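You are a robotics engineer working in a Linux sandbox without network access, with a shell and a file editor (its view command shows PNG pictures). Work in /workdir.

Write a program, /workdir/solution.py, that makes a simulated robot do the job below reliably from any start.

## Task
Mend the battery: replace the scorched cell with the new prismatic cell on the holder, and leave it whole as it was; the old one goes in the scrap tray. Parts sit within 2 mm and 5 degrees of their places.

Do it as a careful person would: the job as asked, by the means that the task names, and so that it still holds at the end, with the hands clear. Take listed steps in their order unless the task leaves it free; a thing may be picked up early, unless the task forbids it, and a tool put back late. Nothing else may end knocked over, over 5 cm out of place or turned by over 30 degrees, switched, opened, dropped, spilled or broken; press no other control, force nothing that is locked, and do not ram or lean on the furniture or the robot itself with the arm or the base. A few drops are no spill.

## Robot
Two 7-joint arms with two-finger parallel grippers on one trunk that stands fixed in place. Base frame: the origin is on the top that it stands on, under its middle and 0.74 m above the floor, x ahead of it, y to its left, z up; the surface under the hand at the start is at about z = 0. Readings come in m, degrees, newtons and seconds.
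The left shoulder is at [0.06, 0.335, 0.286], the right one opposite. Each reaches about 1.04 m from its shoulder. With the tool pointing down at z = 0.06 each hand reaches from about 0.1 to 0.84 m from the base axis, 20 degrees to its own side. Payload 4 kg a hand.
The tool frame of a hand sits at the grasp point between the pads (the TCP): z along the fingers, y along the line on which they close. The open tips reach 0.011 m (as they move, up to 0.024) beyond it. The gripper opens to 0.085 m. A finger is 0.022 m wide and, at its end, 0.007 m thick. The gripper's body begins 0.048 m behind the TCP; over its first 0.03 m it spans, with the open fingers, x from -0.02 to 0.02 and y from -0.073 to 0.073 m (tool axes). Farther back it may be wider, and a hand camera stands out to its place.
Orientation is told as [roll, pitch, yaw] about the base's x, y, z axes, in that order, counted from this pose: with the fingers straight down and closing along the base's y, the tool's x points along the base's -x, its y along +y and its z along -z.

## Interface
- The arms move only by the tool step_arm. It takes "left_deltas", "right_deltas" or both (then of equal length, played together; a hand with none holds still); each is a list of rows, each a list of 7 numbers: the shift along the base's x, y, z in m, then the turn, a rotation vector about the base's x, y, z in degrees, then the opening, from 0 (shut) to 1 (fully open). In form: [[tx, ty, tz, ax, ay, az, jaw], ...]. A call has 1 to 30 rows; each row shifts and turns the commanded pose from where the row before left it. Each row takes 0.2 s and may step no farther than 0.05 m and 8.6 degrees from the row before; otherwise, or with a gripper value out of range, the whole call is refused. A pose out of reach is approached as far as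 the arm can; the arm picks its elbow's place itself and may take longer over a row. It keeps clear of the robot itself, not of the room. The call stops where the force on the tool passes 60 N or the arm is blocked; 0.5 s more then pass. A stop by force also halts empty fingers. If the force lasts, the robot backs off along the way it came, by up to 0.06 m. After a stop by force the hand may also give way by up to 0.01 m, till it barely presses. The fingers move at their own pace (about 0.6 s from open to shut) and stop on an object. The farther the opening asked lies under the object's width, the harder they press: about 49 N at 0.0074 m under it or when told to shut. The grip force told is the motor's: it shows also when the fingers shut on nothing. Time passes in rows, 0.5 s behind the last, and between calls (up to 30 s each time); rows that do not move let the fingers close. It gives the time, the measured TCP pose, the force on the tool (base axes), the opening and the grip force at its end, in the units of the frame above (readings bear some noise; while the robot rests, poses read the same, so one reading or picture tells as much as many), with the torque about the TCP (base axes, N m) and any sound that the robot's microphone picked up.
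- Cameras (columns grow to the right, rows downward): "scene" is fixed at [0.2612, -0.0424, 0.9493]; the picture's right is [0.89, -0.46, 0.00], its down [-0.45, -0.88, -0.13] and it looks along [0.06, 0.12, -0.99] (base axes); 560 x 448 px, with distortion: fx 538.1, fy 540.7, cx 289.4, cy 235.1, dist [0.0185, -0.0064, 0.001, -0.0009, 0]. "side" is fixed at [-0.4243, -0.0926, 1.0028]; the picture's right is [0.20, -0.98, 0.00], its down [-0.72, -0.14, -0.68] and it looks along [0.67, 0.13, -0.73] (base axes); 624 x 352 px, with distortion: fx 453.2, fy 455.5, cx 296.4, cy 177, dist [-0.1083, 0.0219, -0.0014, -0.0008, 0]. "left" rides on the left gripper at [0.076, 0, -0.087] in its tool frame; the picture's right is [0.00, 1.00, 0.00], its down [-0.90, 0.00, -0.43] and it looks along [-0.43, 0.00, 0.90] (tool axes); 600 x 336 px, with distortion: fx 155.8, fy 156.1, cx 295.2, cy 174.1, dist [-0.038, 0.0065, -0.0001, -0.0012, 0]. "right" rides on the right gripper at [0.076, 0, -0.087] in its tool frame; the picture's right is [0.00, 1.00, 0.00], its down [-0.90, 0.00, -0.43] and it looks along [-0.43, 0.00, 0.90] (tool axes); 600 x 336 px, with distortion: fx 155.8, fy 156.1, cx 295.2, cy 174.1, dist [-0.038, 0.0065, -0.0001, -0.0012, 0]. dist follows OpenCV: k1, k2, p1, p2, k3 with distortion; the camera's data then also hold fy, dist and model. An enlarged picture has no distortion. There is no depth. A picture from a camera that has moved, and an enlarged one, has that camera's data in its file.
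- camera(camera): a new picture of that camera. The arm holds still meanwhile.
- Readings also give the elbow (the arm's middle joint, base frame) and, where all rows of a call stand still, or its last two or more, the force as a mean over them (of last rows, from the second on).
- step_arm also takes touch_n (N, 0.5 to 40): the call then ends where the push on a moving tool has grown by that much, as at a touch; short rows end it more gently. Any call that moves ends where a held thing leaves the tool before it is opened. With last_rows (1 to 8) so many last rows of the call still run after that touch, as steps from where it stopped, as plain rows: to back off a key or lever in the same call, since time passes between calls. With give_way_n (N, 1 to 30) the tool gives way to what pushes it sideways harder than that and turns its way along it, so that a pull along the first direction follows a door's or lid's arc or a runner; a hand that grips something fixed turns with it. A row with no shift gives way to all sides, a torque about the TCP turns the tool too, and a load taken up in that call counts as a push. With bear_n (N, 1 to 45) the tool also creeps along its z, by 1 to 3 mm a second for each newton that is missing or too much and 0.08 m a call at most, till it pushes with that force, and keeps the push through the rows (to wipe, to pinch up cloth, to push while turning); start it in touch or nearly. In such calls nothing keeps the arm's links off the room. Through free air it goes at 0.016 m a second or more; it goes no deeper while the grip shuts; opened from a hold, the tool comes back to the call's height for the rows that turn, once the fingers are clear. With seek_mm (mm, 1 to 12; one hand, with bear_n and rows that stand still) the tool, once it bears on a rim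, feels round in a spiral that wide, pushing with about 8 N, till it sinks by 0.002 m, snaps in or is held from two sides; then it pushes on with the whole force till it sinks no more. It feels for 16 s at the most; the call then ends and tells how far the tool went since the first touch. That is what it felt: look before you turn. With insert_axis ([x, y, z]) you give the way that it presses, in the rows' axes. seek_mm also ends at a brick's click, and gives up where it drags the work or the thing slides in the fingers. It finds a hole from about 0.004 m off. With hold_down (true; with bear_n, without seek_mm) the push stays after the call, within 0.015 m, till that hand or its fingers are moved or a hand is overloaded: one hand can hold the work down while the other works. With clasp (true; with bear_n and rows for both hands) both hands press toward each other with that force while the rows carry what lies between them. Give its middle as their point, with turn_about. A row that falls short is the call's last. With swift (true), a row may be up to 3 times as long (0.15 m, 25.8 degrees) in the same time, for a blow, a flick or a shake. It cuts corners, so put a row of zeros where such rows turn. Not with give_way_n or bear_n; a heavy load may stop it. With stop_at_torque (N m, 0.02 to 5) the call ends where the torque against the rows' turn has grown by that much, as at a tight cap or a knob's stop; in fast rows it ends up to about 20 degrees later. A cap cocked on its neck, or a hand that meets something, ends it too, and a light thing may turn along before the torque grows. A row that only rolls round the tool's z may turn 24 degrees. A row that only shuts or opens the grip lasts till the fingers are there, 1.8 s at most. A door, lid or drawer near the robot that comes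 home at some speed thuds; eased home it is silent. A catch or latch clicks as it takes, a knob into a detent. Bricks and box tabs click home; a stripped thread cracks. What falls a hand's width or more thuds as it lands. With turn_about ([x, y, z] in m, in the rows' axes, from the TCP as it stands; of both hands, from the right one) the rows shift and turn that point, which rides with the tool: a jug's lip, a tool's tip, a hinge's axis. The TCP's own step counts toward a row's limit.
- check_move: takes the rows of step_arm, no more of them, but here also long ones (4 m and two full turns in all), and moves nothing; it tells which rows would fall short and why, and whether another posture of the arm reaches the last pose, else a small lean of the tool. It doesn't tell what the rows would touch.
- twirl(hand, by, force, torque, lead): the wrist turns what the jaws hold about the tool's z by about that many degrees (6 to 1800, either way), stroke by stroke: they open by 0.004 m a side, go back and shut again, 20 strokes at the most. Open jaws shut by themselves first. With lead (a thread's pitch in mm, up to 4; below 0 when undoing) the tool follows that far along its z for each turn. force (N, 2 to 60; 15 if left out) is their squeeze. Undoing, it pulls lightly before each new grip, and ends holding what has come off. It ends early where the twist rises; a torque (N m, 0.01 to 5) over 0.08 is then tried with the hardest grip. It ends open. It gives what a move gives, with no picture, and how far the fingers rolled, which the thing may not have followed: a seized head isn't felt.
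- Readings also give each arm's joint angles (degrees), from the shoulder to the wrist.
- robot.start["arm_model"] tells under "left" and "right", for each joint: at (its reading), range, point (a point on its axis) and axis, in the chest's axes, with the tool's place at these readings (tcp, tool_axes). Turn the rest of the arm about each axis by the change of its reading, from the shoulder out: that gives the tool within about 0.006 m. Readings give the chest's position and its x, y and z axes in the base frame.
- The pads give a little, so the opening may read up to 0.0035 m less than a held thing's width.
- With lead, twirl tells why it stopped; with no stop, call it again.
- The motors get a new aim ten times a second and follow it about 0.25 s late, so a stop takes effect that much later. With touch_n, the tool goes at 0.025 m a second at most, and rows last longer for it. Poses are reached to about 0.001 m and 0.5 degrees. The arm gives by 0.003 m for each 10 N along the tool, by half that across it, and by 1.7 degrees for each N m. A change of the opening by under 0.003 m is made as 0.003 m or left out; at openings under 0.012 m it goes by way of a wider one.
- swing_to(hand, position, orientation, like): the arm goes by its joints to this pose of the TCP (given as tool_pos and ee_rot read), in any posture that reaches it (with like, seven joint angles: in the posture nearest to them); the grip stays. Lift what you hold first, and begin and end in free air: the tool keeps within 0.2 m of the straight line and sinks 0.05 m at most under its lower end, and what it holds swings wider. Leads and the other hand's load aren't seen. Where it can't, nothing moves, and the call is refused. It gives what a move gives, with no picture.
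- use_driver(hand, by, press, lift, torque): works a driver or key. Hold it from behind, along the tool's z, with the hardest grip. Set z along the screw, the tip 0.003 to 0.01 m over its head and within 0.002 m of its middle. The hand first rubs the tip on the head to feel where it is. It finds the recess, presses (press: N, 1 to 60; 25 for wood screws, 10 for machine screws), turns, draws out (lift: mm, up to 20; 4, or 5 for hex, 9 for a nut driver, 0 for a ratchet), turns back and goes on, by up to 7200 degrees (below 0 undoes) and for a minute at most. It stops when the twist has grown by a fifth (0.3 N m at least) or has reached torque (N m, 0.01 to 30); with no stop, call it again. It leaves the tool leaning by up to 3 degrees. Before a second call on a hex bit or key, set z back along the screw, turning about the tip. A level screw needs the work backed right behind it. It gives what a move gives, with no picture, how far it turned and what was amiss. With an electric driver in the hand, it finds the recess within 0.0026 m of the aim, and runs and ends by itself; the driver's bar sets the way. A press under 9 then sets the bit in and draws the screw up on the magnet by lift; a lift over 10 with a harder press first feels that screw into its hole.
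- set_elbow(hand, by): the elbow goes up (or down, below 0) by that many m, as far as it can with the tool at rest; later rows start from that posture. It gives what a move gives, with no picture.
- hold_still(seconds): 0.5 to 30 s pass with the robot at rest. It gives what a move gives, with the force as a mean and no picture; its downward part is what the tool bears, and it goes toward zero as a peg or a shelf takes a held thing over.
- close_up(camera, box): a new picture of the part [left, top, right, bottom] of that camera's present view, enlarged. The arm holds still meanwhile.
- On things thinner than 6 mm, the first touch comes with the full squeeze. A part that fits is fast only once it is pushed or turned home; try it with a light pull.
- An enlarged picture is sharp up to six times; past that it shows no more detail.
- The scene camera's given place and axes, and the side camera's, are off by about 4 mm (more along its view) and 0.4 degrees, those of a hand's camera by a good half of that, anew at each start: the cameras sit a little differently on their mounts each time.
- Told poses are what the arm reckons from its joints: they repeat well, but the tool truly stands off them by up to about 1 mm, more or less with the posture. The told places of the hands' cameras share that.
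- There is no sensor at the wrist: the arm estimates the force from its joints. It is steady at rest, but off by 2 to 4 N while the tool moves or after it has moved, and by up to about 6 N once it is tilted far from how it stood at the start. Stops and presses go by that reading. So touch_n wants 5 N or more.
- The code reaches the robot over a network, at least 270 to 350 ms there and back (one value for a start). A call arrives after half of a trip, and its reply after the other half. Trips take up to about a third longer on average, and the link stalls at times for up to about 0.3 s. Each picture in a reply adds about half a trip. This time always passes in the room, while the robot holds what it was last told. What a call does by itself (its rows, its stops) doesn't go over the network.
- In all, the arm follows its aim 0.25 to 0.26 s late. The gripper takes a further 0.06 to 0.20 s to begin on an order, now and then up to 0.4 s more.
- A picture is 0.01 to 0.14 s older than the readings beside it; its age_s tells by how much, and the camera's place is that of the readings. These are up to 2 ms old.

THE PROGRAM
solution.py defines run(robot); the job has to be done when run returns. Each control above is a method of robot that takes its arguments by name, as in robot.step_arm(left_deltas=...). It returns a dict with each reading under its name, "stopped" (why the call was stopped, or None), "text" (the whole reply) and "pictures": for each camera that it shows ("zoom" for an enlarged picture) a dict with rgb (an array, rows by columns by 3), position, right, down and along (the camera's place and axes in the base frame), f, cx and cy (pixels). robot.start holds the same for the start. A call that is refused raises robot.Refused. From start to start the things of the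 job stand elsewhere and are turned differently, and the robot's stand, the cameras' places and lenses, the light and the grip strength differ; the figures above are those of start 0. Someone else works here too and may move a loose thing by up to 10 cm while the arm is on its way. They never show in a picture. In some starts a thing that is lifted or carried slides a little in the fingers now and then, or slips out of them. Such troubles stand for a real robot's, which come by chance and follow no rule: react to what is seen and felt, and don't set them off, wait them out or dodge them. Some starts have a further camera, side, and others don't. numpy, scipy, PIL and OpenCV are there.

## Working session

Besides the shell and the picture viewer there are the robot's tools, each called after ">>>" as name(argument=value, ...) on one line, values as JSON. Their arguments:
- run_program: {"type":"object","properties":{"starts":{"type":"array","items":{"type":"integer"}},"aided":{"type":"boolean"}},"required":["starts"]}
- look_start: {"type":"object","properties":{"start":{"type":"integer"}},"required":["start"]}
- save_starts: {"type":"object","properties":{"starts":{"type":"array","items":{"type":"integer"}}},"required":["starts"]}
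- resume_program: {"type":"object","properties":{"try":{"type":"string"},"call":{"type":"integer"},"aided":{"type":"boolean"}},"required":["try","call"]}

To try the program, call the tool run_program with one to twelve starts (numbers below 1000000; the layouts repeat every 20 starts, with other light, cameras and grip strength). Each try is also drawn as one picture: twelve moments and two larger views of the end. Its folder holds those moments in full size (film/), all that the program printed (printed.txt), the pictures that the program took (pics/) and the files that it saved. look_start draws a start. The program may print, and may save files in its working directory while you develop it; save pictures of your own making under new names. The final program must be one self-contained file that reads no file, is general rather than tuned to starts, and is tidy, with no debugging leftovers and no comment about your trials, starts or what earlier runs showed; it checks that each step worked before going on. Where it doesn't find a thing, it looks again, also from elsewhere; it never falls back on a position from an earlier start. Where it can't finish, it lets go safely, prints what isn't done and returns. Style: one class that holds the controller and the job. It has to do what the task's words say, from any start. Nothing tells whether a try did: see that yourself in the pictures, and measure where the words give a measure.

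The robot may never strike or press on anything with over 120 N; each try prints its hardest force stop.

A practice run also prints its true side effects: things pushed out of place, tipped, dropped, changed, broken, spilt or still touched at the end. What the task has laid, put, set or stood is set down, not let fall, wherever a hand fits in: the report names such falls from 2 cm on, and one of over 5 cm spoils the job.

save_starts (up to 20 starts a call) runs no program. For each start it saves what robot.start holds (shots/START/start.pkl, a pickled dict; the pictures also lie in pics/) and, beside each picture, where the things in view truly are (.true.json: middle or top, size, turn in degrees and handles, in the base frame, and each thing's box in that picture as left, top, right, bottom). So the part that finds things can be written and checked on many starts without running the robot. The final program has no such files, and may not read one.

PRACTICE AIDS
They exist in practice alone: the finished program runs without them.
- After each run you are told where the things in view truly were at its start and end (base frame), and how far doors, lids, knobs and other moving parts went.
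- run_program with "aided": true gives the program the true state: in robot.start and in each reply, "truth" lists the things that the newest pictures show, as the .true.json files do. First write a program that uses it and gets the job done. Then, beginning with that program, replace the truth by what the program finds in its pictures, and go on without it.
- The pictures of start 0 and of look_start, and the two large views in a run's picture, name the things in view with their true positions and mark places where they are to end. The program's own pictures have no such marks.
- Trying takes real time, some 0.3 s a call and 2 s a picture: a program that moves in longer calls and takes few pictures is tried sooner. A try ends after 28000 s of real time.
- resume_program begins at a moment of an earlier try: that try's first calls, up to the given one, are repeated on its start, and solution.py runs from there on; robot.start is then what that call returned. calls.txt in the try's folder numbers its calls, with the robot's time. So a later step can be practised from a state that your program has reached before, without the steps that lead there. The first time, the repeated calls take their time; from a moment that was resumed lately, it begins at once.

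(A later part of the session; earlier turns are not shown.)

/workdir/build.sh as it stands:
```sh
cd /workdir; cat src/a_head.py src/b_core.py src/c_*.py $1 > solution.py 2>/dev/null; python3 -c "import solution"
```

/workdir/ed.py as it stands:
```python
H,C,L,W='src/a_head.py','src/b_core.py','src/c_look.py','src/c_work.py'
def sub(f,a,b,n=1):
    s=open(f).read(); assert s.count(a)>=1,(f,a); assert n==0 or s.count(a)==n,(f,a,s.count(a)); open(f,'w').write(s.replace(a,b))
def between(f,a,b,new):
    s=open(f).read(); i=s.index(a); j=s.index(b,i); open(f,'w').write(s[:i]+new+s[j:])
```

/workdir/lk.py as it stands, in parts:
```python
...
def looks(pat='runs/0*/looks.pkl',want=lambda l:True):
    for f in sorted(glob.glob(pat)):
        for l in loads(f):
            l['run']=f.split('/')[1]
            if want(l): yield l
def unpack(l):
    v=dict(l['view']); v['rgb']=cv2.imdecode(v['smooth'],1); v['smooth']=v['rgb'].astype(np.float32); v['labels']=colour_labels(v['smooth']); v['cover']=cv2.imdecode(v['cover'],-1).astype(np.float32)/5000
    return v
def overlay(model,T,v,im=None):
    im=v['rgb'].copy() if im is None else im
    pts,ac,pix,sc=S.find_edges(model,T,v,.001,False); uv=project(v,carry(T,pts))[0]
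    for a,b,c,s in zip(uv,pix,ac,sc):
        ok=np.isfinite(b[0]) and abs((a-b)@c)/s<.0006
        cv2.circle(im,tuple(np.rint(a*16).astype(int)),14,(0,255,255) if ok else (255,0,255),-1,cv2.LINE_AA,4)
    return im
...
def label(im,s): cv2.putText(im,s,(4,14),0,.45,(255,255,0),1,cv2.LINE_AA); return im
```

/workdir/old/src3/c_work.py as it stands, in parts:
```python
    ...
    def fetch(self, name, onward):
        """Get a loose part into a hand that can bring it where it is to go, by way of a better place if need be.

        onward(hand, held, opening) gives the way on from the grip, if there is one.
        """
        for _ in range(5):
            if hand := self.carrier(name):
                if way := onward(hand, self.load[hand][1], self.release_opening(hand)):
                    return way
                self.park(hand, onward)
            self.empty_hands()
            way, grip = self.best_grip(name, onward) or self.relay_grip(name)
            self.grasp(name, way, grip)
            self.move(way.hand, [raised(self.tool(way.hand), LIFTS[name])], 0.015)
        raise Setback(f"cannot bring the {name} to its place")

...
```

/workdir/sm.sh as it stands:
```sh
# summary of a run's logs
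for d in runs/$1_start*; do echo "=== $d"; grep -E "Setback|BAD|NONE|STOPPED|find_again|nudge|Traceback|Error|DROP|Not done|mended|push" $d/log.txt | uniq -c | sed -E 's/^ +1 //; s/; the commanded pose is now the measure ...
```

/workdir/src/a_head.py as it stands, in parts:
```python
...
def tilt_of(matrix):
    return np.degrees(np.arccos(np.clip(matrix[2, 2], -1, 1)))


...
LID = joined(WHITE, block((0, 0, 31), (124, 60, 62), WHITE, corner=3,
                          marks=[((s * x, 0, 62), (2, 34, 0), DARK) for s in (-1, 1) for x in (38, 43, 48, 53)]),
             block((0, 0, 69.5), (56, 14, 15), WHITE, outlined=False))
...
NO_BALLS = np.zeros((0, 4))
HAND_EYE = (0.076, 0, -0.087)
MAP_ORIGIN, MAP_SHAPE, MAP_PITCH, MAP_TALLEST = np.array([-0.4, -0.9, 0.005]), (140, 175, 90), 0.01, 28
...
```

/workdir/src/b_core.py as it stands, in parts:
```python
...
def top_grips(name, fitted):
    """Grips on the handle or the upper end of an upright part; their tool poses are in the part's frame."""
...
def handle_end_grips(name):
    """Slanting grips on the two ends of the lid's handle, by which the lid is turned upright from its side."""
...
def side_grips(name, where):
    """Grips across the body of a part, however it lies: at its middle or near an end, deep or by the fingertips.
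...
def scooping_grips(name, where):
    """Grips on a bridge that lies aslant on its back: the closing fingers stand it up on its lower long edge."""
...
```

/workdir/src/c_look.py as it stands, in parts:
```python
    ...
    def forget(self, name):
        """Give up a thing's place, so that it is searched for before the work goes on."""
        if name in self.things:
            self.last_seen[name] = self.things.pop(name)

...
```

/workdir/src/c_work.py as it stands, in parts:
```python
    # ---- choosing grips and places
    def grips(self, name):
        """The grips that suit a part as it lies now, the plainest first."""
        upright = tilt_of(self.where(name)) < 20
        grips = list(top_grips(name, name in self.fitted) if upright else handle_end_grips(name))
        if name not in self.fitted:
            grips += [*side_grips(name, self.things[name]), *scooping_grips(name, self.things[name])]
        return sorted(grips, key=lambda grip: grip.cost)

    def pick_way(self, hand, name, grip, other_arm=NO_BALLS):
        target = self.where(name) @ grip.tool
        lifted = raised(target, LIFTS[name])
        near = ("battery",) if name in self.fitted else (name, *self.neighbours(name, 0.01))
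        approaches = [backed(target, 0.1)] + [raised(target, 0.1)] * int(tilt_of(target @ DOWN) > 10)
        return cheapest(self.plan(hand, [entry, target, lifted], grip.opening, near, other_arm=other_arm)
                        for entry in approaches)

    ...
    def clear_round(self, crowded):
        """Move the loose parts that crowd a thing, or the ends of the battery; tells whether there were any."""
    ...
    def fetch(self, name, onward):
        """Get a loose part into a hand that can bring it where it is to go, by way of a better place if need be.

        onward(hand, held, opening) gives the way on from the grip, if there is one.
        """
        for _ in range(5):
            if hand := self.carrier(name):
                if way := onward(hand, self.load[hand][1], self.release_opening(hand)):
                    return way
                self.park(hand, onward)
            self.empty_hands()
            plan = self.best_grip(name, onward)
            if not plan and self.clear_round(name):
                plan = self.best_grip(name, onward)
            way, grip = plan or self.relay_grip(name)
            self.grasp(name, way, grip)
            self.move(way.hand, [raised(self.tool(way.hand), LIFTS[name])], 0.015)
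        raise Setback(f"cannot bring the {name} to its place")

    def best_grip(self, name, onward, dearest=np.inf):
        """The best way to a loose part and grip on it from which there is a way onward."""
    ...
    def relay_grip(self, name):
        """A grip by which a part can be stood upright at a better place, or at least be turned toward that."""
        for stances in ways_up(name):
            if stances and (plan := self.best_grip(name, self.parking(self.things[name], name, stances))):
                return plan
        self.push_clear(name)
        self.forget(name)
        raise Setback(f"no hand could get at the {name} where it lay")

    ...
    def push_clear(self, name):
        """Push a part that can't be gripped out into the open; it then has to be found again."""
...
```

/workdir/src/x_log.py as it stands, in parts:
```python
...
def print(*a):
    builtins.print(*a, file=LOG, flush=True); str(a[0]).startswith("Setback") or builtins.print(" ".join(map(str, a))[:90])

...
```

```bash
cd /workdir && for d in runs/030_start*; do echo "=== $d"; grep -E "Setback|Error|NONE|STOPPED|find_again|DROP|Not done|mended|push|close .* lid|lower|load" $d/log.txt | sed -E 's/; the commanded pose is now the measured one//; s/array//' | cut -c1-170; done
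```

```text
=== runs/030_start0
[54 106s] close right lid 14.0 lean 0 [ 0.4 -1.1  0.7] 49.2
[56 111s]     step_arm STOPPED: stopped in row 5 (right hand): the held thing left the tool []
Setback: the lid slipped out of the right hand
[67 124s] find_again lid on seat TRUE [([0.363, -0.014, 0.088], -104.0, 0)]
[88 156s] close right lid 14.0 lean 0 [-0.4 -1.6 -0.4] 48.4
[100 188s] DROP lid side [221.8 155.   56.5]
[111 205s] find_again lid (([228.4, 191.4,  -0.9]), 0, (), 'd[ 0.4  0.4 -1.4] yaw0.6 tilt0.0/0.0') TRUE [([0.228, 0.191, 0.039], 69.0, 0)]
[121 231s] close right lid 14.0 lean 0 [ 0.2 -2.3  0.7] 48.7
[122 231s] load right lid [0.97, 0.91, 0.97, 0.97, 0.74]  slid [ 0.  -0.2 -0.1] [-0.   0.2 -0.1] d[ 0.1  0.5 -1. ] yaw-0.3 tilt0.2/0.0
[126 240s] load right lid [0.99, 0.99, 0.77, 0.85, 0.58]  slid [-0.1  0.  -0.3] [-0.  -0.2 -0. ] d[0.2 0.2 0.2] yaw0.5 tilt0.2/0.0
[131 248s] load right lid [0.97, 0.95, 0.72, 0.82, 0.97]  slid [0.3 0.  0.3] [ 0.   0.3 -0. ] d[-0.2 -0.3 -0.4] yaw-0.4 tilt0.2/0.0
[137 258s] lower right lid 0.8 [-0.   0.4] [ 0.4 -1.2  2. ] at 0.36 -0.02
mended side
[166 302s] close right lid 14.0 lean 0 [ 2.5 -2.8  0.4] 48.8
[179 340s] DROP lid high [353.   21.7 211.8]
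[193 363s] look lid [0.06, 0.03, 0.03, 0.04] NONE d[ 241.6 -145.6   56.2] yaw47.4 tilt0.0/90.0 BAD
[199 375s] inspect lid [364.6 -15.6  72.7] [0.03, 0.04, 0.02, 0.01, 0.03, 0.02, 0.07, 0.12, 0.35, 0.11, 0.24, 0.07] NONE d[ 241.6 -145.6   81.2] yaw47.4 tilt0.0/90.0 BAD
[206 404s] find_again lid (([102.9, 165.9,  31.9]), 95, (), 'd[-1.3  2.4 -1.1] yaw0.3 tilt94.6/90.0') TRUE [([0.123, 0.13, 0.03], -151.0, 90)]
[219 439s] close left lid 56.0 lean 35 [ 0.7  1.5 -1.3] 48.4
[220 439s] load left lid [0.24, 0.07, 0.15, 0.57, 0.07]  slid [-15.1   0.1 -60.8] [ -0.  -39.2   0. ] d[  5.8 -12.4  35.6] yaw0.1 tilt128.9/90.0 BAD
Setback: the left hand has a poor grip on the lid
[232 461s] close left lid 56.0 lean 45 [ 0.8  1.  -0.8] 48.5
[233 461s] load left lid [0.26, 0.6, 0.2, 0.2, 0.41]  slid [-42.6  -0.1 -23.6] [  0.  -16.8  -0. ] d[-7.5 13.1 36.5] yaw0.2 tilt106.5/90.0 BAD
Setback: the left hand has a poor grip on the lid
[245 483s] close left lid 56.0 lean 45 [ 0.6  3.1 -1.6] 48.4
[246 483s] load left lid [0.24, 0.05, 0.02, 0.16, 0.03] NONE slid [0. 0. 0.] [0. 0. 0.] d[-0.2 -0.3  0.8] yaw0.2 tilt89.7/90.0
Setback: the left hand has a poor grip on the lid
[258 504s] close left lid 56.0 lean 45 [ 0.7  1.7 -1.6] 48.7
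[259 504s] load left lid [0.14, 0.47, 0.07, 0.21, 0.22]  slid [-19.5  -0.   -4.1] [-0.   8.2 -0. ] d[-5.4  8.9 23. ] yaw0.0 tilt81.5/90.0 BAD
Setback: the left hand has a poor grip on the lid
[271 526s] close left lid 56.0 lean 45 [ 0.2  1.6 -1.6] 49.0
[272 526s] load left lid [0.14, 0.37, 0.24, 0.51, 0.15]  slid [-41.8  -0.  -25.1] [ -0.  -16.8   0. ] d[-7.1 10.8 37. ] yaw0.0 tilt106.6/90.0 BAD
Setback: the left hand has a poor grip on the lid
[284 553s] close left lid 56.0 lean 45 [ 0.4 -0.3 -0.7] 49.0
[285 553s] load left lid [0.72, 0.72, 0.73, 0.73, 0.72]  slid [ 0.6 -0.1 -0.7] [-0.1 -0.1  0. ] d[-0.  -0.1  1.3] yaw-0.1 tilt89.6/90.0
[288 562s] load left lid [0.87, 0.36, 0.35, 0.54, 0.42]  slid [ 0.1 -0.3  0.4] [ 0.1  0.4 -0.2] d[ 0.1 -0.2 -0.5] yaw0.1 tilt0.2/0.0
[291 569s] lower left lid 0.1 [0.3 0.2] [ 0.4 -0.9 -1.1] at 0.27 0.20
[305 598s] close right lid 14.0 lean 0 [-0.1 -1.9  0.2] 48.7
[306 598s] load right lid [0.99, 0.99, 0.93, 0.99, 0.68]  slid [0.3 0.2 0.3] [0.  0.1 0.1] d[ 0.3 -0.2 -0.9] yaw0.5 tilt0.1/0.0
[313 617s] load right lid [0.99, 0.94, 0.91, 0.89, 0.99]  slid [-0.1  0.  -0.2] [-0.  -0.2  0.1] d[0.2 0.3 0.1] yaw0.5 tilt0.3/0.0
[318 624s] load right lid [0.99, 0.99, 0.88, 0.72, 0.91]  slid [0.  0.  0.1] [-0.   0.1  0.1] d[ 0.1 -0.1 -0.6] yaw-0.1 tilt0.1/0.0
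[324 635s] lower right lid 1.3 [0.  0.1] [-1.3 -1.6  2.9] at 0.37 -0.01
mended high
[354 681s] close right lid 14.0 lean 0 [ 0.5 -3.3  0.7] 48.3
[367 713s] DROP lid end [283.7 239.1  87.5]
[370 721s]     step_arm STOPPED: stopped in row 1 (right hand): the arm was blocked (upper arm on something outside); the commanded pose is now []
Setback: the right arm was stopped: stopped in row 1 (right hand): the arm was blocked (upper arm on something outside)
[384 751s] find_again lid (([299.8, 225.2,  62.3]), 90, (), 'd[ 0.2 -0.5  0.3] yaw39.0 tilt90.0/90.0') TRUE [([0.271, 0.2, 0.062], 41.0, 90)]
[394 787s] close right lid 59.9 lean 35 [-1.  -1.   0.3] 49.1
[395 787s] load right lid [0.87, 0.58, 0.58, 0.61, 0.58]  slid [-3.3 -0.3 -0.4] [-0.1 -3.4  0. ] d[-1.5 -1.4  0.8] yaw59.7 tilt86.6/90.0
[400 804s] load right lid [0.65, 0.06, 0.1, 0.06, 0.06]  slid [ 2.2  0.  -1.6] [-0.   2.2 -0. ] d[-1.  -0.9  2.3] yaw0.2 tilt1.9/3.0
[404 813s] lower right lid 1.4 [-0.7  1.2] [-1.9 -1.7  2.1] at 0.30 0.27
[417 834s] close left lid 14.0 lean 0 [ 1.2 -1.   0.4] 48.2
[418 834s] load left lid [0.97, 0.77, 0.76, 0.21, 0.27]  slid [0.1 0.  0.2] [-0.   0.2  0. ] d[-0.2 -0.7 -0.5] yaw0.6 tilt0.2/0.0
[429 860s] load left lid [0.96, 0.08, 0.11, 0.28, 0.96]  slid [ 0.1 -0.   0. ] [-0.   0.1  0.1] d[-0.7 -0.4 -0.4] yaw-0.0 tilt0.2/0.0
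[434 868s] load left lid [0.88, 0.67, 0.58, 0.58, 0.88]  slid [-0.4 -0.   5.8] [-0.  -0.4 -0. ] d[-0.2  0.2  0.5] yaw0.3 tilt0.2/0.0
[440 878s] lower left lid 0.8 [0.  0.1] [ 1.1 -0.5  1.7] at 0.36 -0.01
mended end
=== runs/030_start13
[60 114s] close right lid 14.1 lean 0 [-0.9 -0.4  1.9] 56.5
[73 146s] DROP lid side [213.7 171.2  56.5]
[87 174s] find_again lid (([248.5, 257.1,   0.7]), 2, (), 'd[-0.2 -0.1  0.2] yaw0.1 tilt2.3/0.0') TRUE [([0.25, 0.258, 0.039], -118.0, 0)]
[97 203s] close right lid 14.1 lean 1 [ 0.7  0.5 -0.6] 57.3
[98 203s] load right lid [0.99, 0.99, 0.8, 0.99, 0.74]  slid [ 0.  -0.1  0.1] [-0.  -0.1  0. ] d[-0.2 -0.4 -0.8] yaw-0.0 tilt0.4/0.0
[99 206s]     step_arm STOPPED: stopped in row 6 (right hand): the held thing left the tool []
Setback: the lid slipped out of the right hand
[109 220s] find_again lid (([246.8, 261.1,  -1.2]), 0, (), 'd[-0.2  0.1 -1.7] yaw0.2 tilt0.0/0.0') TRUE [([0.247, 0.261, 0.039], -128.0, 0)]
[119 247s] close right lid 14.1 lean 0 [-1.9 -1.7  0.6] 56.9
[120 247s] load right lid [0.97, 0.98, 0.75, 0.98, 0.37]  slid [-0.   0.  -0.7] [0.  0.4 0.1] d[-0.6 -0.3 -0.4] yaw0.3 tilt0.4/0.0
[124 254s] load right lid [0.97, 0.45, 0.59, 0.57, 0.35]  slid [-0.   0.1  0.1] [ 0.  -0.   0.1] d[-0.6 -0.6  0.2] yaw-0.3 tilt0.3/1.0
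[127 259s] load right lid [0.89, 0.67, 0.65, 0.89, 0.88]  slid [ 0.1 -0.  -0.1] [-0.   0.1  0. ] d[-0.7 -0.2  0.1] yaw-0.3 tilt0.2/0.0
[133 271s] lower right lid 0.7 [0.5 0.7] [ 0.5 -1.3  1.4] at 0.26 -0.14
mended side
[158 314s] close right lid 14.1 lean 0 [-1.  -0.5  0.7] 56.6
[160 319s]     step_arm STOPPED: stopped in row 7 (right hand): the held thing left the tool []
Setback: the lid slipped out of the right hand
[179 360s] find_again lid on seat TRUE [([0.258, -0.141, 0.088], -128.0, 0)]
[200 404s] close right lid 14.1 lean 0 [-1.5 -1.3  0.1] 56.8
[214 433s] DROP lid high [ 161.5 -127.   195.2]
[229 458s] find_again lid False TRUE [([0.045, -0.224, 0.03], 149.0, 90)]
Setback: swing_to was refused: it found no way there; nothing moved
[240 485s] find_again lid (([  65.5, -189.8,   30.5]), 90, ('new cell',), 'd[0.5 1.4 0.5] yaw-0.4 tilt90.0/90.0') TRUE [([0.045, -0.224, 0.03], 149.0, 90)]
[248 513s] look new cell [0.07] NONE d[ 62. -20.  32.] yaw-6.0 tilt0.0/90.0 BAD
Setback: the new cell is not where it was
[256 528s] find_again new cell (([ -17.6, -134. ,   10.9]), 86, (), 'd[0.5 0.2 2. ] yaw167.1 tilt85.9/90.0') TRUE [([0.285, -0.109, 0.048], -128.0, 0), ([0.267, -0.13, 0.
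[275 579s] load right new cell [0.75, 0.75, 0.76, 0.33, 0.76]  slid [-0.2  0.1 -0.2] [ 0.  -0.7  0.1] d[-0.4  0.   1.4] yaw13.1 tilt88.7/90.0
[284 610s] load right new cell [0.76, 0.76, 0.77, 0.74, 0.39]  slid [-0.4  0.1  0.6] [ 0.  -0.1  0.1] d[-0.3 -0.2  1.1] yaw113.0 tilt89.9/91.0
[289 620s] lower right new cell 1.7 [0.2 0.3] [ 0.7 -0.5 -0.6] at 0.23 0.08
[302 643s] load right new cell [0.54, 0.64, 0.6, 0.54, 0.31]  slid [-0.7 -0.   1.3] [-0.  0. -0.] d[0.3 0.1 0.6] yaw-176.4 tilt90.0/90.0
[306 659s]     step_arm STOPPED: stopped in row 4 (right hand): the held thing left the tool []
Setback: the new cell slipped out of the right hand
[316 682s] find_again new cell (([519.1,  94.7,  12.1]), 88, (), 'd[-0.5  0.1  1.3] yaw110.5 tilt88.4/90.0') TRUE [([0.285, -0.109, 0.048], -128.0, 0), ([0.267, -0.13, 0.
[331 726s] close left lid 61.9 lean 0 [-0.5  0.2  1.4] 56.0
[332 726s] load left lid [0.8, 0.06, 0.06, 0.12, 0.06]  slid [-0.7  0.1  0.6] [-0.  -0.1  0. ] d[ 1.9  0.3 -1.7] yaw0.5 tilt90.0/90.0
[341 746s] load left lid [0.8, 0.13, 0.3, 0.06, 0.06]  slid [-0.  -0.   0.4] [0. 0. 0.] d[ 1.4  0.4 -1.8] yaw0.1 tilt90.1/90.0
[342 748s]     step_arm STOPPED: stopped in row 2 (left hand): the held thing left the tool []
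Setback: the lid slipped out of the left hand
[352 767s] find_again lid (([443.9, 282.5,  29.8]), 90, (), 'd[ 0.1  1.3 -0.2] yaw-0.3 tilt90.0/90.0') TRUE [([0.42, 0.251, 0.03], 142.0, 90)]
[368 810s] close right lid 56.1 lean 45 [0.2 1.3 1.4] 55.9
[369 810s] load right lid [0.87, 0.88, 0.4, 0.34, 0.88]  slid [ 0.5 -0.4 -0.6] [-0.  -0.5 -0.1] d[0.5 0.3 0.9] yaw-0.3 tilt89.5/90.0
[375 825s] load right lid [0.79, 0.35, 0.48, 0.11, 0.45]  slid [ 0.3 -0.2 -0.3] [ 0.   0.9 -0.1] d[-0.2 -0.5 -0.4] yaw-0.4 tilt0.8/1.0
[380 835s] lower right lid -0.3 [-0.1  0.8] [-1.2 -1.9  2.9] at 0.35 0.27
[394 863s] close left lid 14.1 lean 15 [-0.8 -0.2  1. ] 56.8
[395 863s] load left lid [0.93, 0.79, 0.75, 0.87, 0.51]  slid [ 0.2  0.3 -0. ] [ 0.  -0.5  0.1] d[-0.6  0.6 -0.5] yaw-0.5 tilt0.5/0.0
[404 891s] load left lid [0.86, 0.86, 0.81, 0.61, 0.8]  slid [ 0.3 -0.1 -0.2] [-0.   0.2  0.1] d[-0.1  0.2  0.7] yaw0.3 tilt0.1/0.0
[409 899s] load left lid [0.8, 0.8, 0.37, 0.46, 0.75]  slid [-0.2 -0.   0.1] [-0.  -0.1  0. ] d[0.  0.3 0.2] yaw0.0 tilt0.2/1.0
[415 911s] lower left lid 1.0 [0.1 0.5] [-0.3  0.6  2. ] at 0.26 -0.14
mended high
[443 961s] close right lid 14.1 lean 1 [ 0.1 -2.1  1.1] 56.7
[456 989s] DROP lid end [241.  -50.4  87.5]
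[468 1010s] find_again lid (([244.3, -35.1,  64. ]), 90, (), 'd[ 0.9 -2.6  1.8] yaw-84.4 tilt90.3/90.0') TRUE [([0.205, -0.03, 0.062], 176.0, 90)]
[478 1058s] close right lid 60.1 lean 19 [1.  1.8 0.3] 55.8
[479 1058s] load right lid [0.72, 0.13, 0.18, 0.05, 0.06]  slid [-0.4  0.1  0.2] [-0.   0.1 -0. ] d[ 0.9 -0.1  0.9] yaw-27.2 tilt89.9/90.0
[486 1073s] load right lid [0.81, 0.63, 0.22, 0.8, 0.53]  slid [-0.  -0.2  0.3] [-0.1  0.1  0. ] d[-0.6 -0.  -0.3] yaw0.1 tilt0.1/0.0
[491 1083s] lower right lid -0.7 [0. 0.] [2.5 0.1 0.7] at 0.33 0.29
[504 1106s] close left lid 14.1 lean 0 [-0.4 -0.2  2.1] 56.6
[505 1106s] load left lid [0.98, 0.98, 0.95, 0.67, 0.98]  slid [-0.4  0.1  0.3] [ 0.  -0.2  0. ] d[-0.2  0.4 -1. ] yaw0.1 tilt0.2/0.0
[516 1134s] load left lid [0.95, 0.35, 0.88, 0.69, 0.95]  slid [-0. -0.  0.] [-0. -0.  0.] d[-0.5  0.1 -0.2] yaw-0.0 tilt0.3/0.0
[521 1142s] load left lid [0.83, 0.32, 0.68, 0.83, 0.37]  slid [-0.3 -0.  -0.1] [ 0.  -0.3  0. ] d[ 0.2 -0.1 -0.3] yaw0.2 tilt0.5/0.0
[527 1153s] lower left lid 0.4 [-0.1  0.5] [-0.5 -0.4  1.3] at 0.26 -0.14
mended end
=== runs/030_start46
[58 127s] close right lid 14.0 lean 0 [-1.8 -2.   2.4] 49.0
[74 167s] DROP lid side [ 383.5 -271.6   56.5]
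[87 188s] find_again lid (([ 378.5, -287. ,   -0.3]), 0, (), 'd[ 0.5  0.  -0.8] yaw0.1 tilt0.0/0.0') TRUE [([0.378, -0.287, 0.039], 1.0, 0)]
[91 205s] look lid [0.02, 0.01] NONE d[ 65.5 -69.   -0.8] yaw0.1 tilt0.0/0.0 BAD
Setback: the lid is not where it was
[102 230s] find_again lid (([ 313.5, -217.6,   -0.5]), 0, (), 'd[ 0.5  0.4 -1. ] yaw-0.3 tilt0.0/0.0') TRUE [([0.313, -0.218, 0.039], 1.0, 0)]
[112 257s] close left lid 14.0 lean 0 [0.1 0.6 1.2] 48.8
[113 257s] load left lid [0.99, 0.99, 0.8, 0.99, 0.99]  slid [ 0.   0.3 -0.1] [ 0.  -0.   0.1] d[ 0.3  0.5 -1. ] yaw0.0 tilt0.0/0.0
[117 262s] load left lid [0.99, 0.84, 0.99, 0.83, 0.84]  slid [ 0.1 -0.1 -0.1] [-0.   0.1  0. ] d[-0.   0.2 -0.2] yaw0.2 tilt0.4/0.0
[122 270s] load left lid [1.0, 1.0, 0.97, 0.97, 1.0]  slid [-0. -0. -0.] [ 0. -0. -0.] d[-0.   0.2  0.2] yaw0.3 tilt0.3/0.0
[128 281s] lower left lid 0.8 [ 0.1 -0.5] [0.5 1.1 1.8] at 0.35 -0.08
mended side
[159 336s] close right lid 14.0 lean 0 [-1.6 -2.7  0.7] 48.6
[175 374s] DROP lid high [289.1 218.6 194.5]
[197 423s] find_again lid False TRUE [([0.298, 0.319, 0.03], 49.0, 90)]
Setback: swing_to was refused: it found no way there; nothing moved
[209 443s] find_again lid (([327. , 293.7,  31. ]), 90, (), 'd[-0.1 -0.1  1. ] yaw-0.0 tilt90.0/90.0') TRUE [([0.298, 0.319, 0.03], 49.0, 90)]
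[225 494s] close right lid 60.8 lean 0 [-0.1 -1.9 -0.8] 48.5
[226 494s] load right lid [0.67, 0.21, 0.67, 0.11, 0.11]  slid [-2.2  0.5  1.3] [ 0.  -0.1  0.1] d[-0.8 -1.4 -0. ] yaw-0.1 tilt90.0/90.0
[234 523s] load right lid [0.61, 0.28, 0.61, 0.48, 0.61]  slid [ 0.6  0.  -0. ] [ 0.  -0.1  0.1] d[ 1.1 -0.8 -0. ] yaw0.5 tilt89.9/90.0
[239 533s] lower right lid 0.3 [0.7 0.9] [-0.2 -1.3  1.4] at 0.35 0.16
[254 563s] close right lid 56.0 lean 45 [-1.4 -2.1  0.5] 48.7
[255 563s] load right lid [0.92, 0.0, 0.92, 0.19, 0.62]  slid [-0.2  0.5 -0.8] [-0.1  0.   0.2] d[ 0.3 -0.1  0.1] yaw-0.3 tilt90.0/90.0
[262 583s] load right lid [0.53, 0.31, 0.32, 0.29, 0.11]  slid [-0.2  0.  -1. ] [ 0.  -0.3  0.1] d[-1.4 -0.1  0.3] yaw-0.3 tilt0.3/0.0
[267 593s] lower right lid 0.5 [0.8 0.5] [-0.5 -1.3  3.7] at 0.35 0.31
[284 624s] close left lid 14.0 lean 0 [0.  1.1 2.2] 48.8
[285 624s] load left lid [1.0, 0.98, 1.0, 1.0, 1.0]  slid [-0.3 -0.4 -0.5] [-0.   0.1 -0. ] d[-0.2  0.2 -0.7] yaw0.5 tilt0.1/0.0
[292 639s] load left lid [0.98, 0.98, 0.97, 0.53, 0.98]  slid [0.2 0.1 3.3] [ 0.   0.1 -0. ] d[ 0.3  0.8 -0.9] yaw-0.3 tilt0.3/0.0
[296 645s] load left lid [0.98, 0.98, 0.98, 0.96, 0.98]  slid [-0.1  0.   0.2] [-0.  0.  0.] d[-0.3  0.5 -1. ] yaw-0.3 tilt0.2/0.0
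[302 657s] lower left lid 1.4 [ 0.6 -0.7] [1.  0.7 0.7] at 0.35 -0.08
mended high
[331 711s] close right lid 14.0 lean 0 [-1.4 -4.   1.3] 48.8
[346 751s] DROP lid end [208.7 -22.9  87.5]
[357 772s] find_again lid (([195. , -36.3,  64.8]), 95, ('tray',), 'd[-4.4  2.1 -0.3] yaw0.5 tilt94.6/90.0 BAD') TRUE [([0.234, -0.055, 0.062], 154.0, 90)]
[370 823s] close right lid 60.1 lean 35 [-2.6 -3.   1.5] 48.7
[371 823s] load right lid [0.74, 0.65, 0.58, 0.59, 0.59]  slid [-2.   0.8  2.5] [ 0.2 -1.8 -0. ] d[-2.6  1.8 -1.5] yaw44.3 tilt92.8/90.0
[377 838s] load right lid [0.55, 0.09, 0.06, 0.06, 0.11]  slid [-1.  -0.5 -2.8] [-0.1 -1.4  0. ] d[ 0.6 -0.5 -1.4] yaw0.2 tilt1.7/3.0
[382 848s] lower right lid 0.6 [0.1 0.8] [-1.2  0.2  2.6] at 0.31 -0.30
[400 885s] close left lid 14.0 lean 0 [ 1.8  1.7 -0.9] 48.8
[401 885s] load left lid [0.98, 0.98, 0.98, 0.47, 0.88]  slid [ 0.3 -0.2 -0.2] [-0.   0.1 -0.1] d[ 0.4 -0.7 -0.9] yaw0.3 tilt0.1/0.0
[405 892s] load left lid [0.99, 0.95, 0.99, 0.86, 1.0]  slid [ 0.1 -0.   0. ] [-0.   0.1 -0.1] d[-0.5  0.  -0.7] yaw0.3 tilt0.5/0.0
[410 900s] load left lid [0.98, 0.98, 0.98, 0.98, 0.98]  slid [-0.   0.  -0.1] [ 0.  -0.1 -0.1] d[-0.2  0.5 -0.1] yaw-0.1 tilt0.2/0.0
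[416 911s] lower left lid 1.2 [ 0.1 -0.4] [0.9 0.5 1.9] at 0.35 -0.08
mended end
```

```bash
cd /workdir && cat > t5.py <<'EOF'
from lk import *
ims=[]
for l in looks('runs/030_start0/looks.pkl',want=lambda l:l['kind']=='load' and l['n'] in(220,233,246,259,272,285)):
    v=unpack(l); ims.append(label(overlay(LID,l['tool']@l['held'],v),str(l['n'])))
cv2.imwrite('v/a.png',np.vstack([np.hstack(ims[i:i+2]) for i in (0,2,4)])[...,::-1])
last=None
for l in looks('runs/030_start46/looks.pkl'):
    t=[t for t in l['truth'] if t['name']=='scrap tray' and 'centre' in t]
    if t and t[0]['centre']!=last: last=t[0]['centre']; print(l['n'],last,t[0]['yaw'])
    elif t: n=l['n']; print(n,end=' ')
EOF
OMP_NUM_THREADS=1 python3 t5.py
```

```text
44 [0.198, 0.085, 0.015] -45.0Traceback (most recent call last):
  File "/workdir/t5.py", line 10, in <module>
    elif t: n=l['n']; print(n,end=' ')
                      ~~~~~^^^^^^^^^^^
TypeError: print() got an unexpected keyword argument 'end'
```

View /workdir/v/a.png

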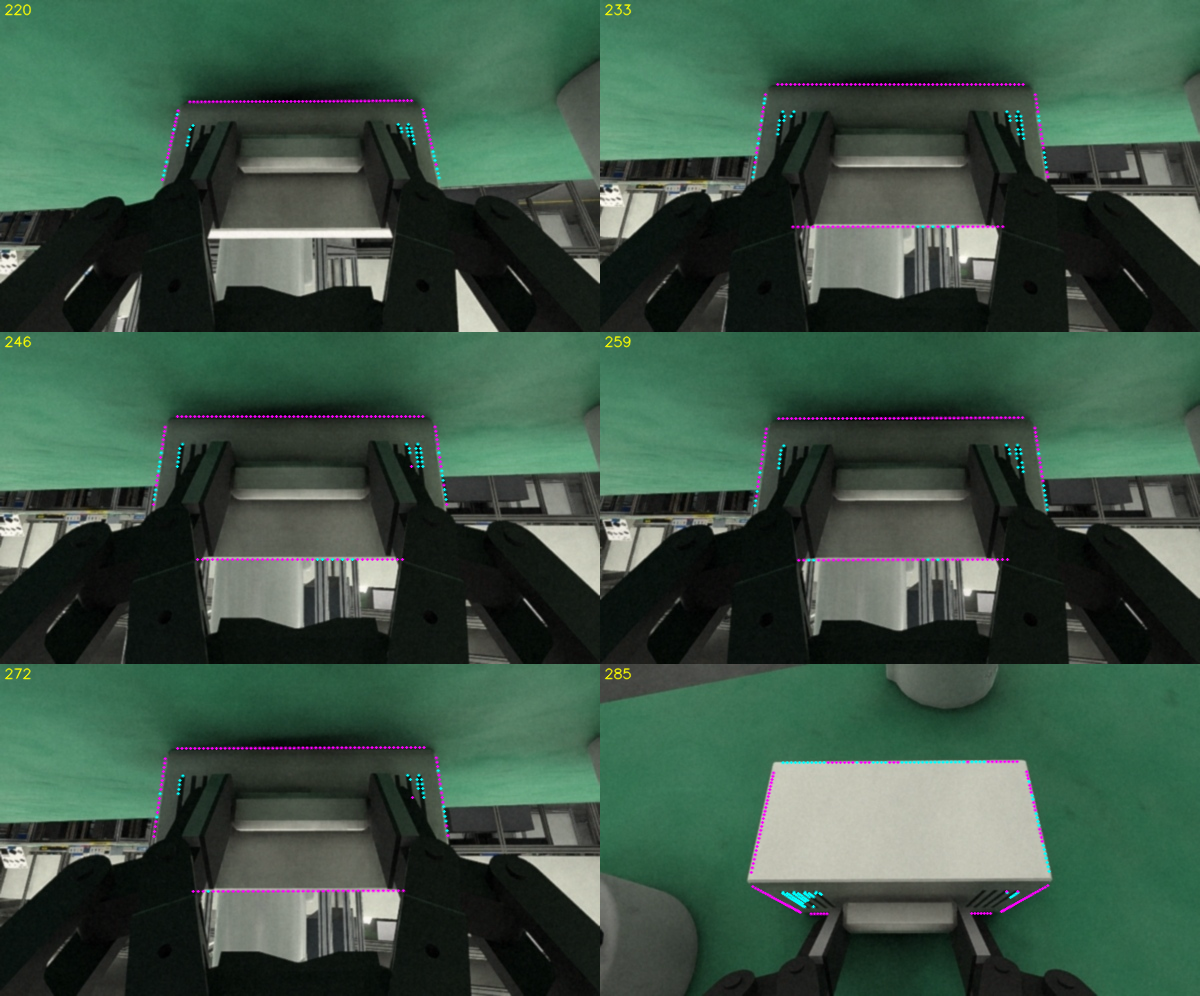

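```bash
cd /workdir && cat > e.py <<'EOF'
from ed import *
sub(H,'HAND_EYE = (0.076, 0, -0.087)','HAND_EYE, HAND_GAZE = (0.076, 0, -0.087), (-0.43, 0, 0.9)')
between(W,'    def grips(self, name):','    def pick_way','''    def grips(self, name):
        """The grips that suit a part as it lies now, the plainest first; a camera that looks level sees it badly."""
        def rated(grip):
            gaze = (where @ grip.tool)[2, :3] @ HAND_GAZE
            return grip._replace(cost=grip.cost + 200 * max(gaze + 0.55, 0))

        where = self.where(name)
        grips = list(top_grips(name, name in self.fitted) if tilt_of(where) < 20 else handle_end_grips(name))
        if name not in self.fitted:
            grips += [*side_grips(name, where), *scooping_grips(name, where)]
        return sorted(map(rated, grips), key=lambda grip: grip.cost)

''')
sub(W,'''            plan = self.best_grip(name, onward)
            if not plan and self.clear_round(name):
                plan = self.best_grip(name, onward)
            way, grip = plan or self.relay_grip(name)
''','''            way, grip = self.best_grip(name, onward) or self.relay_grip(name)
''')
sub(W,'''        self.push_clear(name)
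        self.forget(name)
''','''        if not self.clear_round(name):
            self.push_clear(name)
        self.forget(name)
''')
EOF
python3 e.py; sh build.sh; cat > t5.py <<'EOF'
from lk import *
for l in looks('runs/030_start46/looks.pkl'):
    t=[t for t in l['truth'] if t['name']=='scrap tray' and 'centre' in t]
    if t: print(l['n'],l['kind'],l['name'],t[0]['centre'],t[0]['yaw'])
EOF
OMP_NUM_THREADS=1 python3 t5.py; grep -n -A6 "^\[346" runs/030_start46/log.txt | cut -c1-200
```

```text
44 look battery [0.198, 0.085, 0.015] -45.0
52 look battery [0.198, 0.085, 0.015] -45.0
87 inspect lid [0.198, 0.085, 0.015] -45.0
91 look lid [0.198, 0.085, 0.015] -45.0
102 inspect lid [0.198, 0.085, 0.015] -45.0
106 look lid [0.198, 0.085, 0.015] -45.0
113 load lid [0.198, 0.085, 0.015] -45.0
116 look battery [0.198, 0.085, 0.015] -45.0
117 load lid [0.198, 0.085, 0.015] -45.0
122 load lid [0.198, 0.085, 0.015] -45.0
139 look battery [0.198, 0.085, 0.015] -45.0
145 look battery [0.198, 0.085, 0.015] -45.0
154 look battery [0.198, 0.085, 0.015] -45.0
209 inspect lid [0.168, 0.053, 0.015] -45.0
219 look lid [0.168, 0.053, 0.015] -45.0
226 load lid [0.168, 0.053, 0.015] -45.0
234 load lid [0.168, 0.053, 0.015] -45.0
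242 look lid [0.168, 0.053, 0.015] -45.0
248 look lid [0.168, 0.053, 0.015] -45.0
255 load lid [0.168, 0.053, 0.015] -45.0
262 load lid [0.168, 0.053, 0.015] -45.0
270 look lid [0.168, 0.053, 0.015] -45.0
278 look lid [0.168, 0.053, 0.015] -45.0
285 load lid [0.168, 0.053, 0.015] -45.0
291 look battery [0.168, 0.053, 0.015] -45.0
292 load lid [0.168, 0.053, 0.015] -45.0
296 load lid [0.168, 0.053, 0.015] -45.0
312 look battery [0.168, 0.053, 0.015] -45.0
318 look battery [0.168, 0.053, 0.015] -45.0
327 look battery [0.168, 0.053, 0.015] -45.0
357 inspect lid [0.168, 0.053, 0.015] -45.0
364 look lid [0.168, 0.053, 0.015] -45.0
371 load lid [0.168, 0.053, 0.015] -45.0
377 load lid [0.168, 0.053, 0.015] -45.0
385 look lid [0.168, 0.053, 0.015] -45.0
396 look lid [0.168, 0.053, 0.015] -45.0
401 load lid [0.168, 0.053, 0.015] -45.0
404 look battery [0.168, 0.053, 0.015] -45.0
405 load lid [0.168, 0.053, 0.015] -45.0
410 load lid [0.168, 0.053, 0.015] -45.0
426 look battery [0.168, 0.053, 0.015] -45.0
93:[346 751s] DROP lid end [208.7 -22.9  87.5]
94-[349 756s] == fit lid  
95-[357 772s] inspect lid [232.9 -13.4  62. ] [0.69, 0.67, 0.69, 0.69, 0.63, 0.06, 0.89, 0.77, 0.74, 0.44, 0.48, 0.52, 0.9, 0.91, 0.89, 0.61, 0.63] d[-4.4  2.1 -0.3] yaw0.5 tilt94.6/90.0 BAD
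96-[357 772s] find_again lid (array([195. , -36.3,  64.8]), 95, ('tray',), 'd[-4.4  2.1 -0.3] yaw0.5 tilt94.6/90.0 BAD') TRUE [([0.234, -0.055, 0.062], 154.0, 90)]
97-[364 813s] look lid [0.88, 0.88, 0.89, 0.8] moved 1.8 d[-2.9  1.9  0.5] yaw0.6 tilt94.6/90.0
98-[370 823s] close right lid 60.1 lean 35 [-2.6 -3.   1.5] 48.7
99-[371 823s] load right lid [0.74, 0.65, 0.58, 0.59, 0.59]  slid [-2.   0.8  2.5] [ 0.2 -1.8 -0. ] d[-2.6  1.8 -1.5] yaw44.3 tilt92.8/90.0
```

```bash
cd /workdir && export OMP_NUM_THREADS=1; grep -c Logged solution.py; (timeout 560 python3 dry.py 1 3 5 8 14 16 17 > o1.txt 2>&1 & (timeout 280 python3 dryfall.py lid 3 0 10 ; timeout 270 python3 dryfall.py lid 1 10 18 ) > o2.txt 2>&1; wait; cut -c1-250 o1.txt o2.txt); (timeout 280 python3 dryfall.py "new cell" 1 0 10 > o1.txt 2>&1 & timeout 280 python3 dryfall.py bridge 1 10 20 > o2.txt 2>&1; wait; cut -c1-250 o1.txt o2.txt)
```

```text
0
1 2 5s cpu 290s 148 calls 21 sw case:r38 lid:l0 set(0.28,0.00) case:r38 bridge:l0 set(0.32,0.21) case:l38 old cell:r0 set(0.45,0.07) new cell:r0 fit bridge:r0 fit lid:r0 fit | [] The battery is mended.
3 2 24s cpu 352s 169 calls 26 sw case:l38 lid:r0 set(0.38,-0.18) case:l38 bridge:r0 set(0.19,0.11) case:l46 old cell:r12 set(0.35,0.12) new cell:r0 set(0.39,-0.02) new cell:l0 fit bridge:l15 fit lid:l0 fit | [] The battery is mended.
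5 2 9s cpu 385s 185 calls 30 sw new cell:r0 set(0.28,-0.02) lid:l0 nudge[ 0.024 -0.024 22.   ] case:r46 lid:l0 set(0.41,-0.20) case:r46 bridge:l0 set(0.56,-0.16) case:r46 old cell:l0 set(0.19,0.11) new cell:l0 fit bridge:l0 fit lid:l0 fit | ['Setback
8 2 4s cpu 295s 146 calls 21 sw case:r53 lid:l0 set(0.47,0.06) case:r53 bridge:l0 set(0.21,-0.03) case:r53 old cell:l12 set(0.30,0.12) new cell:l0 fit bridge:l0 fit lid:l0 fit | [] The battery is mended.
14 2 17s cpu 353s 172 calls 28 sw case:r38 lid:l0 set(0.31,-0.11) case:r38 bridge:l0 set(0.36,0.23) case:r38 old cell:l12 set(0.51,0.16) new cell:r20 set(0.45,0.01) new cell:r0 fit bridge:r0 fit lid:r0 fit | [] The battery is mended.
16 2 21s cpu 368s 183 calls 40 sw case:l38 lid:r0 set(0.35,-0.35) case:l38 bridge:r0 set(0.52,0.20) case:l38 old cell:r0 set(0.30,0.27) new cell:l30 set(0.33,-0.12) new cell:r0 fit bridge:l0 fit lid:r0 fit | [] The battery is mended.
17 2 11s cpu 345s 181 calls 53 sw case:l38 lid:r0 set(0.35,0.30) case:l38 bridge:r0 set(0.16,0.13) case:l38 old cell:r0 set(0.30,0.12) new cell:r0 fit bridge:l15 fit lid:l0 fit | [] The battery is mended.
OK   0 lid 3 0 at 0.31 0.21  13s cpu lid:r0 set(0.16,0.09) lid:r35 set(0.32,0.27) lid:l0 fit | []
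OK   1 lid 3 1 at 0.27 0.02  6s cpu lid:l55 set(0.28,0.07) lid:r0 fit | []
OK   2 lid 3 2 at 0.27 0.15  11s cpu lid:r0 set(0.31,0.24) lid:l45 set(0.40,0.30) lid:l0 fit | []
OK   3 lid 3 3 at 0.15 -0.10  8s cpu lid:l0 set(0.37,-0.13) lid:l35 set(0.38,-0.23) lid:l0 fit | []
OK   4 lid 3 4 at 0.26 0.07  10s cpu lid:l0 set(0.38,0.22) lid:l45 set(0.29,0.20) lid:r0 fit | []
OK   5 lid 3 5 at 0.26 -0.13  9s cpu lid:r0 set(0.27,-0.01) lid:l35 set(0.39,-0.19) lid:l0 fit | []
OK   6 lid 3 6 at 0.32 -0.18  9s cpu lid:r0 set(0.39,-0.23) lid:l45 set(0.32,-0.24) lid:l0 fit | []
OK   7 lid 3 7 at 0.26 -0.16  12s cpu lid:l0 set(0.19,0.03) lid:l45 set(0.35,-0.27) lid:r0 fit | []
OK   8 lid 3 8 at 0.28 -0.54  24s cpu lid:r0 set(0.49,0.11) lid:r45 set(0.46,0.13) lid:l0 fit | []
OK   9 lid 3 9 at 0.26 -0.29  11s cpu lid:l0 set(0.45,0.13) lid:r45 set(0.46,0.17) lid:l0 fit | []
OK   10 lid 1 10 at 0.20 -0.21  17s cpu lid:l20 set(0.48,-0.23) lid:r0 fit | []
OK   11 lid 1 11 at 0.53 -0.13  40s cpu lid:r0 set(0.34,0.24) lid:r50 set(0.36,0.31) lid:l0 fit | []
OK   12 lid 1 12 at 0.25 -0.22  14s cpu lid:r50 set(0.35,-0.27) lid:r0 fit | []
OK   13 lid 1 13 at 0.35 -0.07  53s cpu lid:r0 set(0.53,0.13) lid:l20 set(0.44,0.25) lid:l0 fit | []
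OK   14 lid 1 14 at 0.35 -0.05  19s cpu lid:l35 set(0.32,-0.07) lid:r0 fit | []
OK   15 lid 1 15 at 0.16 -0.06  21s cpu lid:r35 set(0.50,0.22) lid:l0 fit | []
OK   16 lid 1 16 at 0.45 0.35  16s cpu lid:l20 set(0.28,-0.10) lid:l0 fit | []
OK   17 lid 1 17 at 0.40 -0.10  7s cpu lid:l50 set(0.35,0.27) lid:l0 fit | []
OK   0 new cell 1 0 at 0.26 -0.03  18s cpu new cell:r0 set(0.25,0.06) new cell:r20 set(0.34,0.29) new cell:l0 fit | []
OK   1 new cell 1 1 at 0.27 0.02  9s cpu new cell:r50 set(0.34,-0.07) new cell:r0 fit | []
OK   2 new cell 1 2 at 0.30 0.12  6s cpu new cell:r35 set(0.21,-0.07) new cell:r0 fit | []
OK   3 new cell 1 3 at 0.52 -0.55  24s cpu new cell:r20 set(0.37,-0.06) new cell:r20 set(0.37,-0.15) new cell:l0 fit | []
OK   4 new cell 1 4 at 0.23 0.06  6s cpu new cell:r50 set(0.29,0.14) new cell:r0 fit | []
OK   5 new cell 1 5 at 0.36 -0.03  25s cpu new cell:r0 set(0.28,-0.05) new cell:r35 set(0.30,0.02) new cell:l0 fit | []
OK   6 new cell 1 6 at 0.33 0.07  6s cpu new cell:r35 set(0.34,-0.23) new cell:r0 fit | []
OK   7 new cell 1 7 at 0.26 -0.16  11s cpu new cell:r35 set(0.24,0.08) new cell:r0 fit | []
OK   8 new cell 1 8 at 0.28 -0.54  96s cpu new cell:r0 set(0.43,0.05) set(0.43,0.05) set(0.43,0.03) set(0.23,-0.03) new cell:l35 set(0.43,0.05) new cell:r0 fit | ['Setback: the right arm finds no free way']
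OK   9 new cell 1 9 at 0.27 -0.16  30s cpu new cell:l20 set(0.54,0.08) set(0.55,0.07) new cell:l0 fit | ['Setback: the left arm finds no free way']
OK   10 bridge 1 10 at 0.20 -0.21  2s cpu bridge:l0 set(0.39,-0.29) bridge:r0 fit | []
FAIL 11 bridge 1 11 at 0.53 -0.13  4s cpu pushed(0.53,-0.13) pushed(0.53,-0.13) pushed(0.53,-0.13) | ['Setback: no hand could get at the bridge where it lay']
OK   12 bridge 1 12 at 0.25 -0.22  2s cpu bridge:l0 set(0.35,-0.30) bridge:l0 fit | []
OK   13 bridge 1 13 at 0.22 -0.03  2s cpu bridge:l0 set(0.53,0.11) bridge:l0 fit | []
OK   14 bridge 1 14 at 0.35 -0.05  2s cpu bridge:l0 set(0.29,-0.11) bridge:r0 fit | []
OK   15 bridge 1 15 at 0.12 -0.13  3s cpu bridge:l0 set(0.41,0.22) bridge:l0 fit | []
OK   16 bridge 1 16 at 0.45 0.35  2s cpu bridge:l0 set(0.49,0.28) bridge:l0 fit | []
OK   17 bridge 1 17 at 0.37 -0.45  2s cpu bridge:r0 set(0.35,-0.25) bridge:l15 fit | []
OK   18 bridge 1 18 at 0.20 -0.10  4s cpu pushed(0.24,-0.06) bridge:l0 set(0.39,0.23) bridge:l0 fit | ['Setback: no hand could get at the bridge where it lay']
OK   19 bridge 1 19 at 0.46 0.23  2s cpu bridge:l0 set(0.51,0.16) bridge:l0 fit | []
```

```bash
cd /workdir && grep -c Logged solution.py; wc solution.py; ls runs | tail -5; cat sm.sh; cat build.sh
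```

```text
0
  2027  12900 109693 solution.py
029_start46
029_start47
030_start0
030_start13
030_start46
# summary of a run's logs
for d in runs/$1_start*; do echo "=== $d"; grep -E "Setback|BAD|NONE|STOPPED|find_again|nudge|Traceback|Error|DROP|Not done|mended|push" $d/log.txt | uniq -c | sed -E 's/^ +1 //; s/; the commanded pose is now the measured one//; s/array//' | cut -c1-${2:-210}; done
cd /workdir; cat src/a_head.py src/b_core.py src/c_*.py $1 > solution.py 2>/dev/null; python3 -c "import solution"
```

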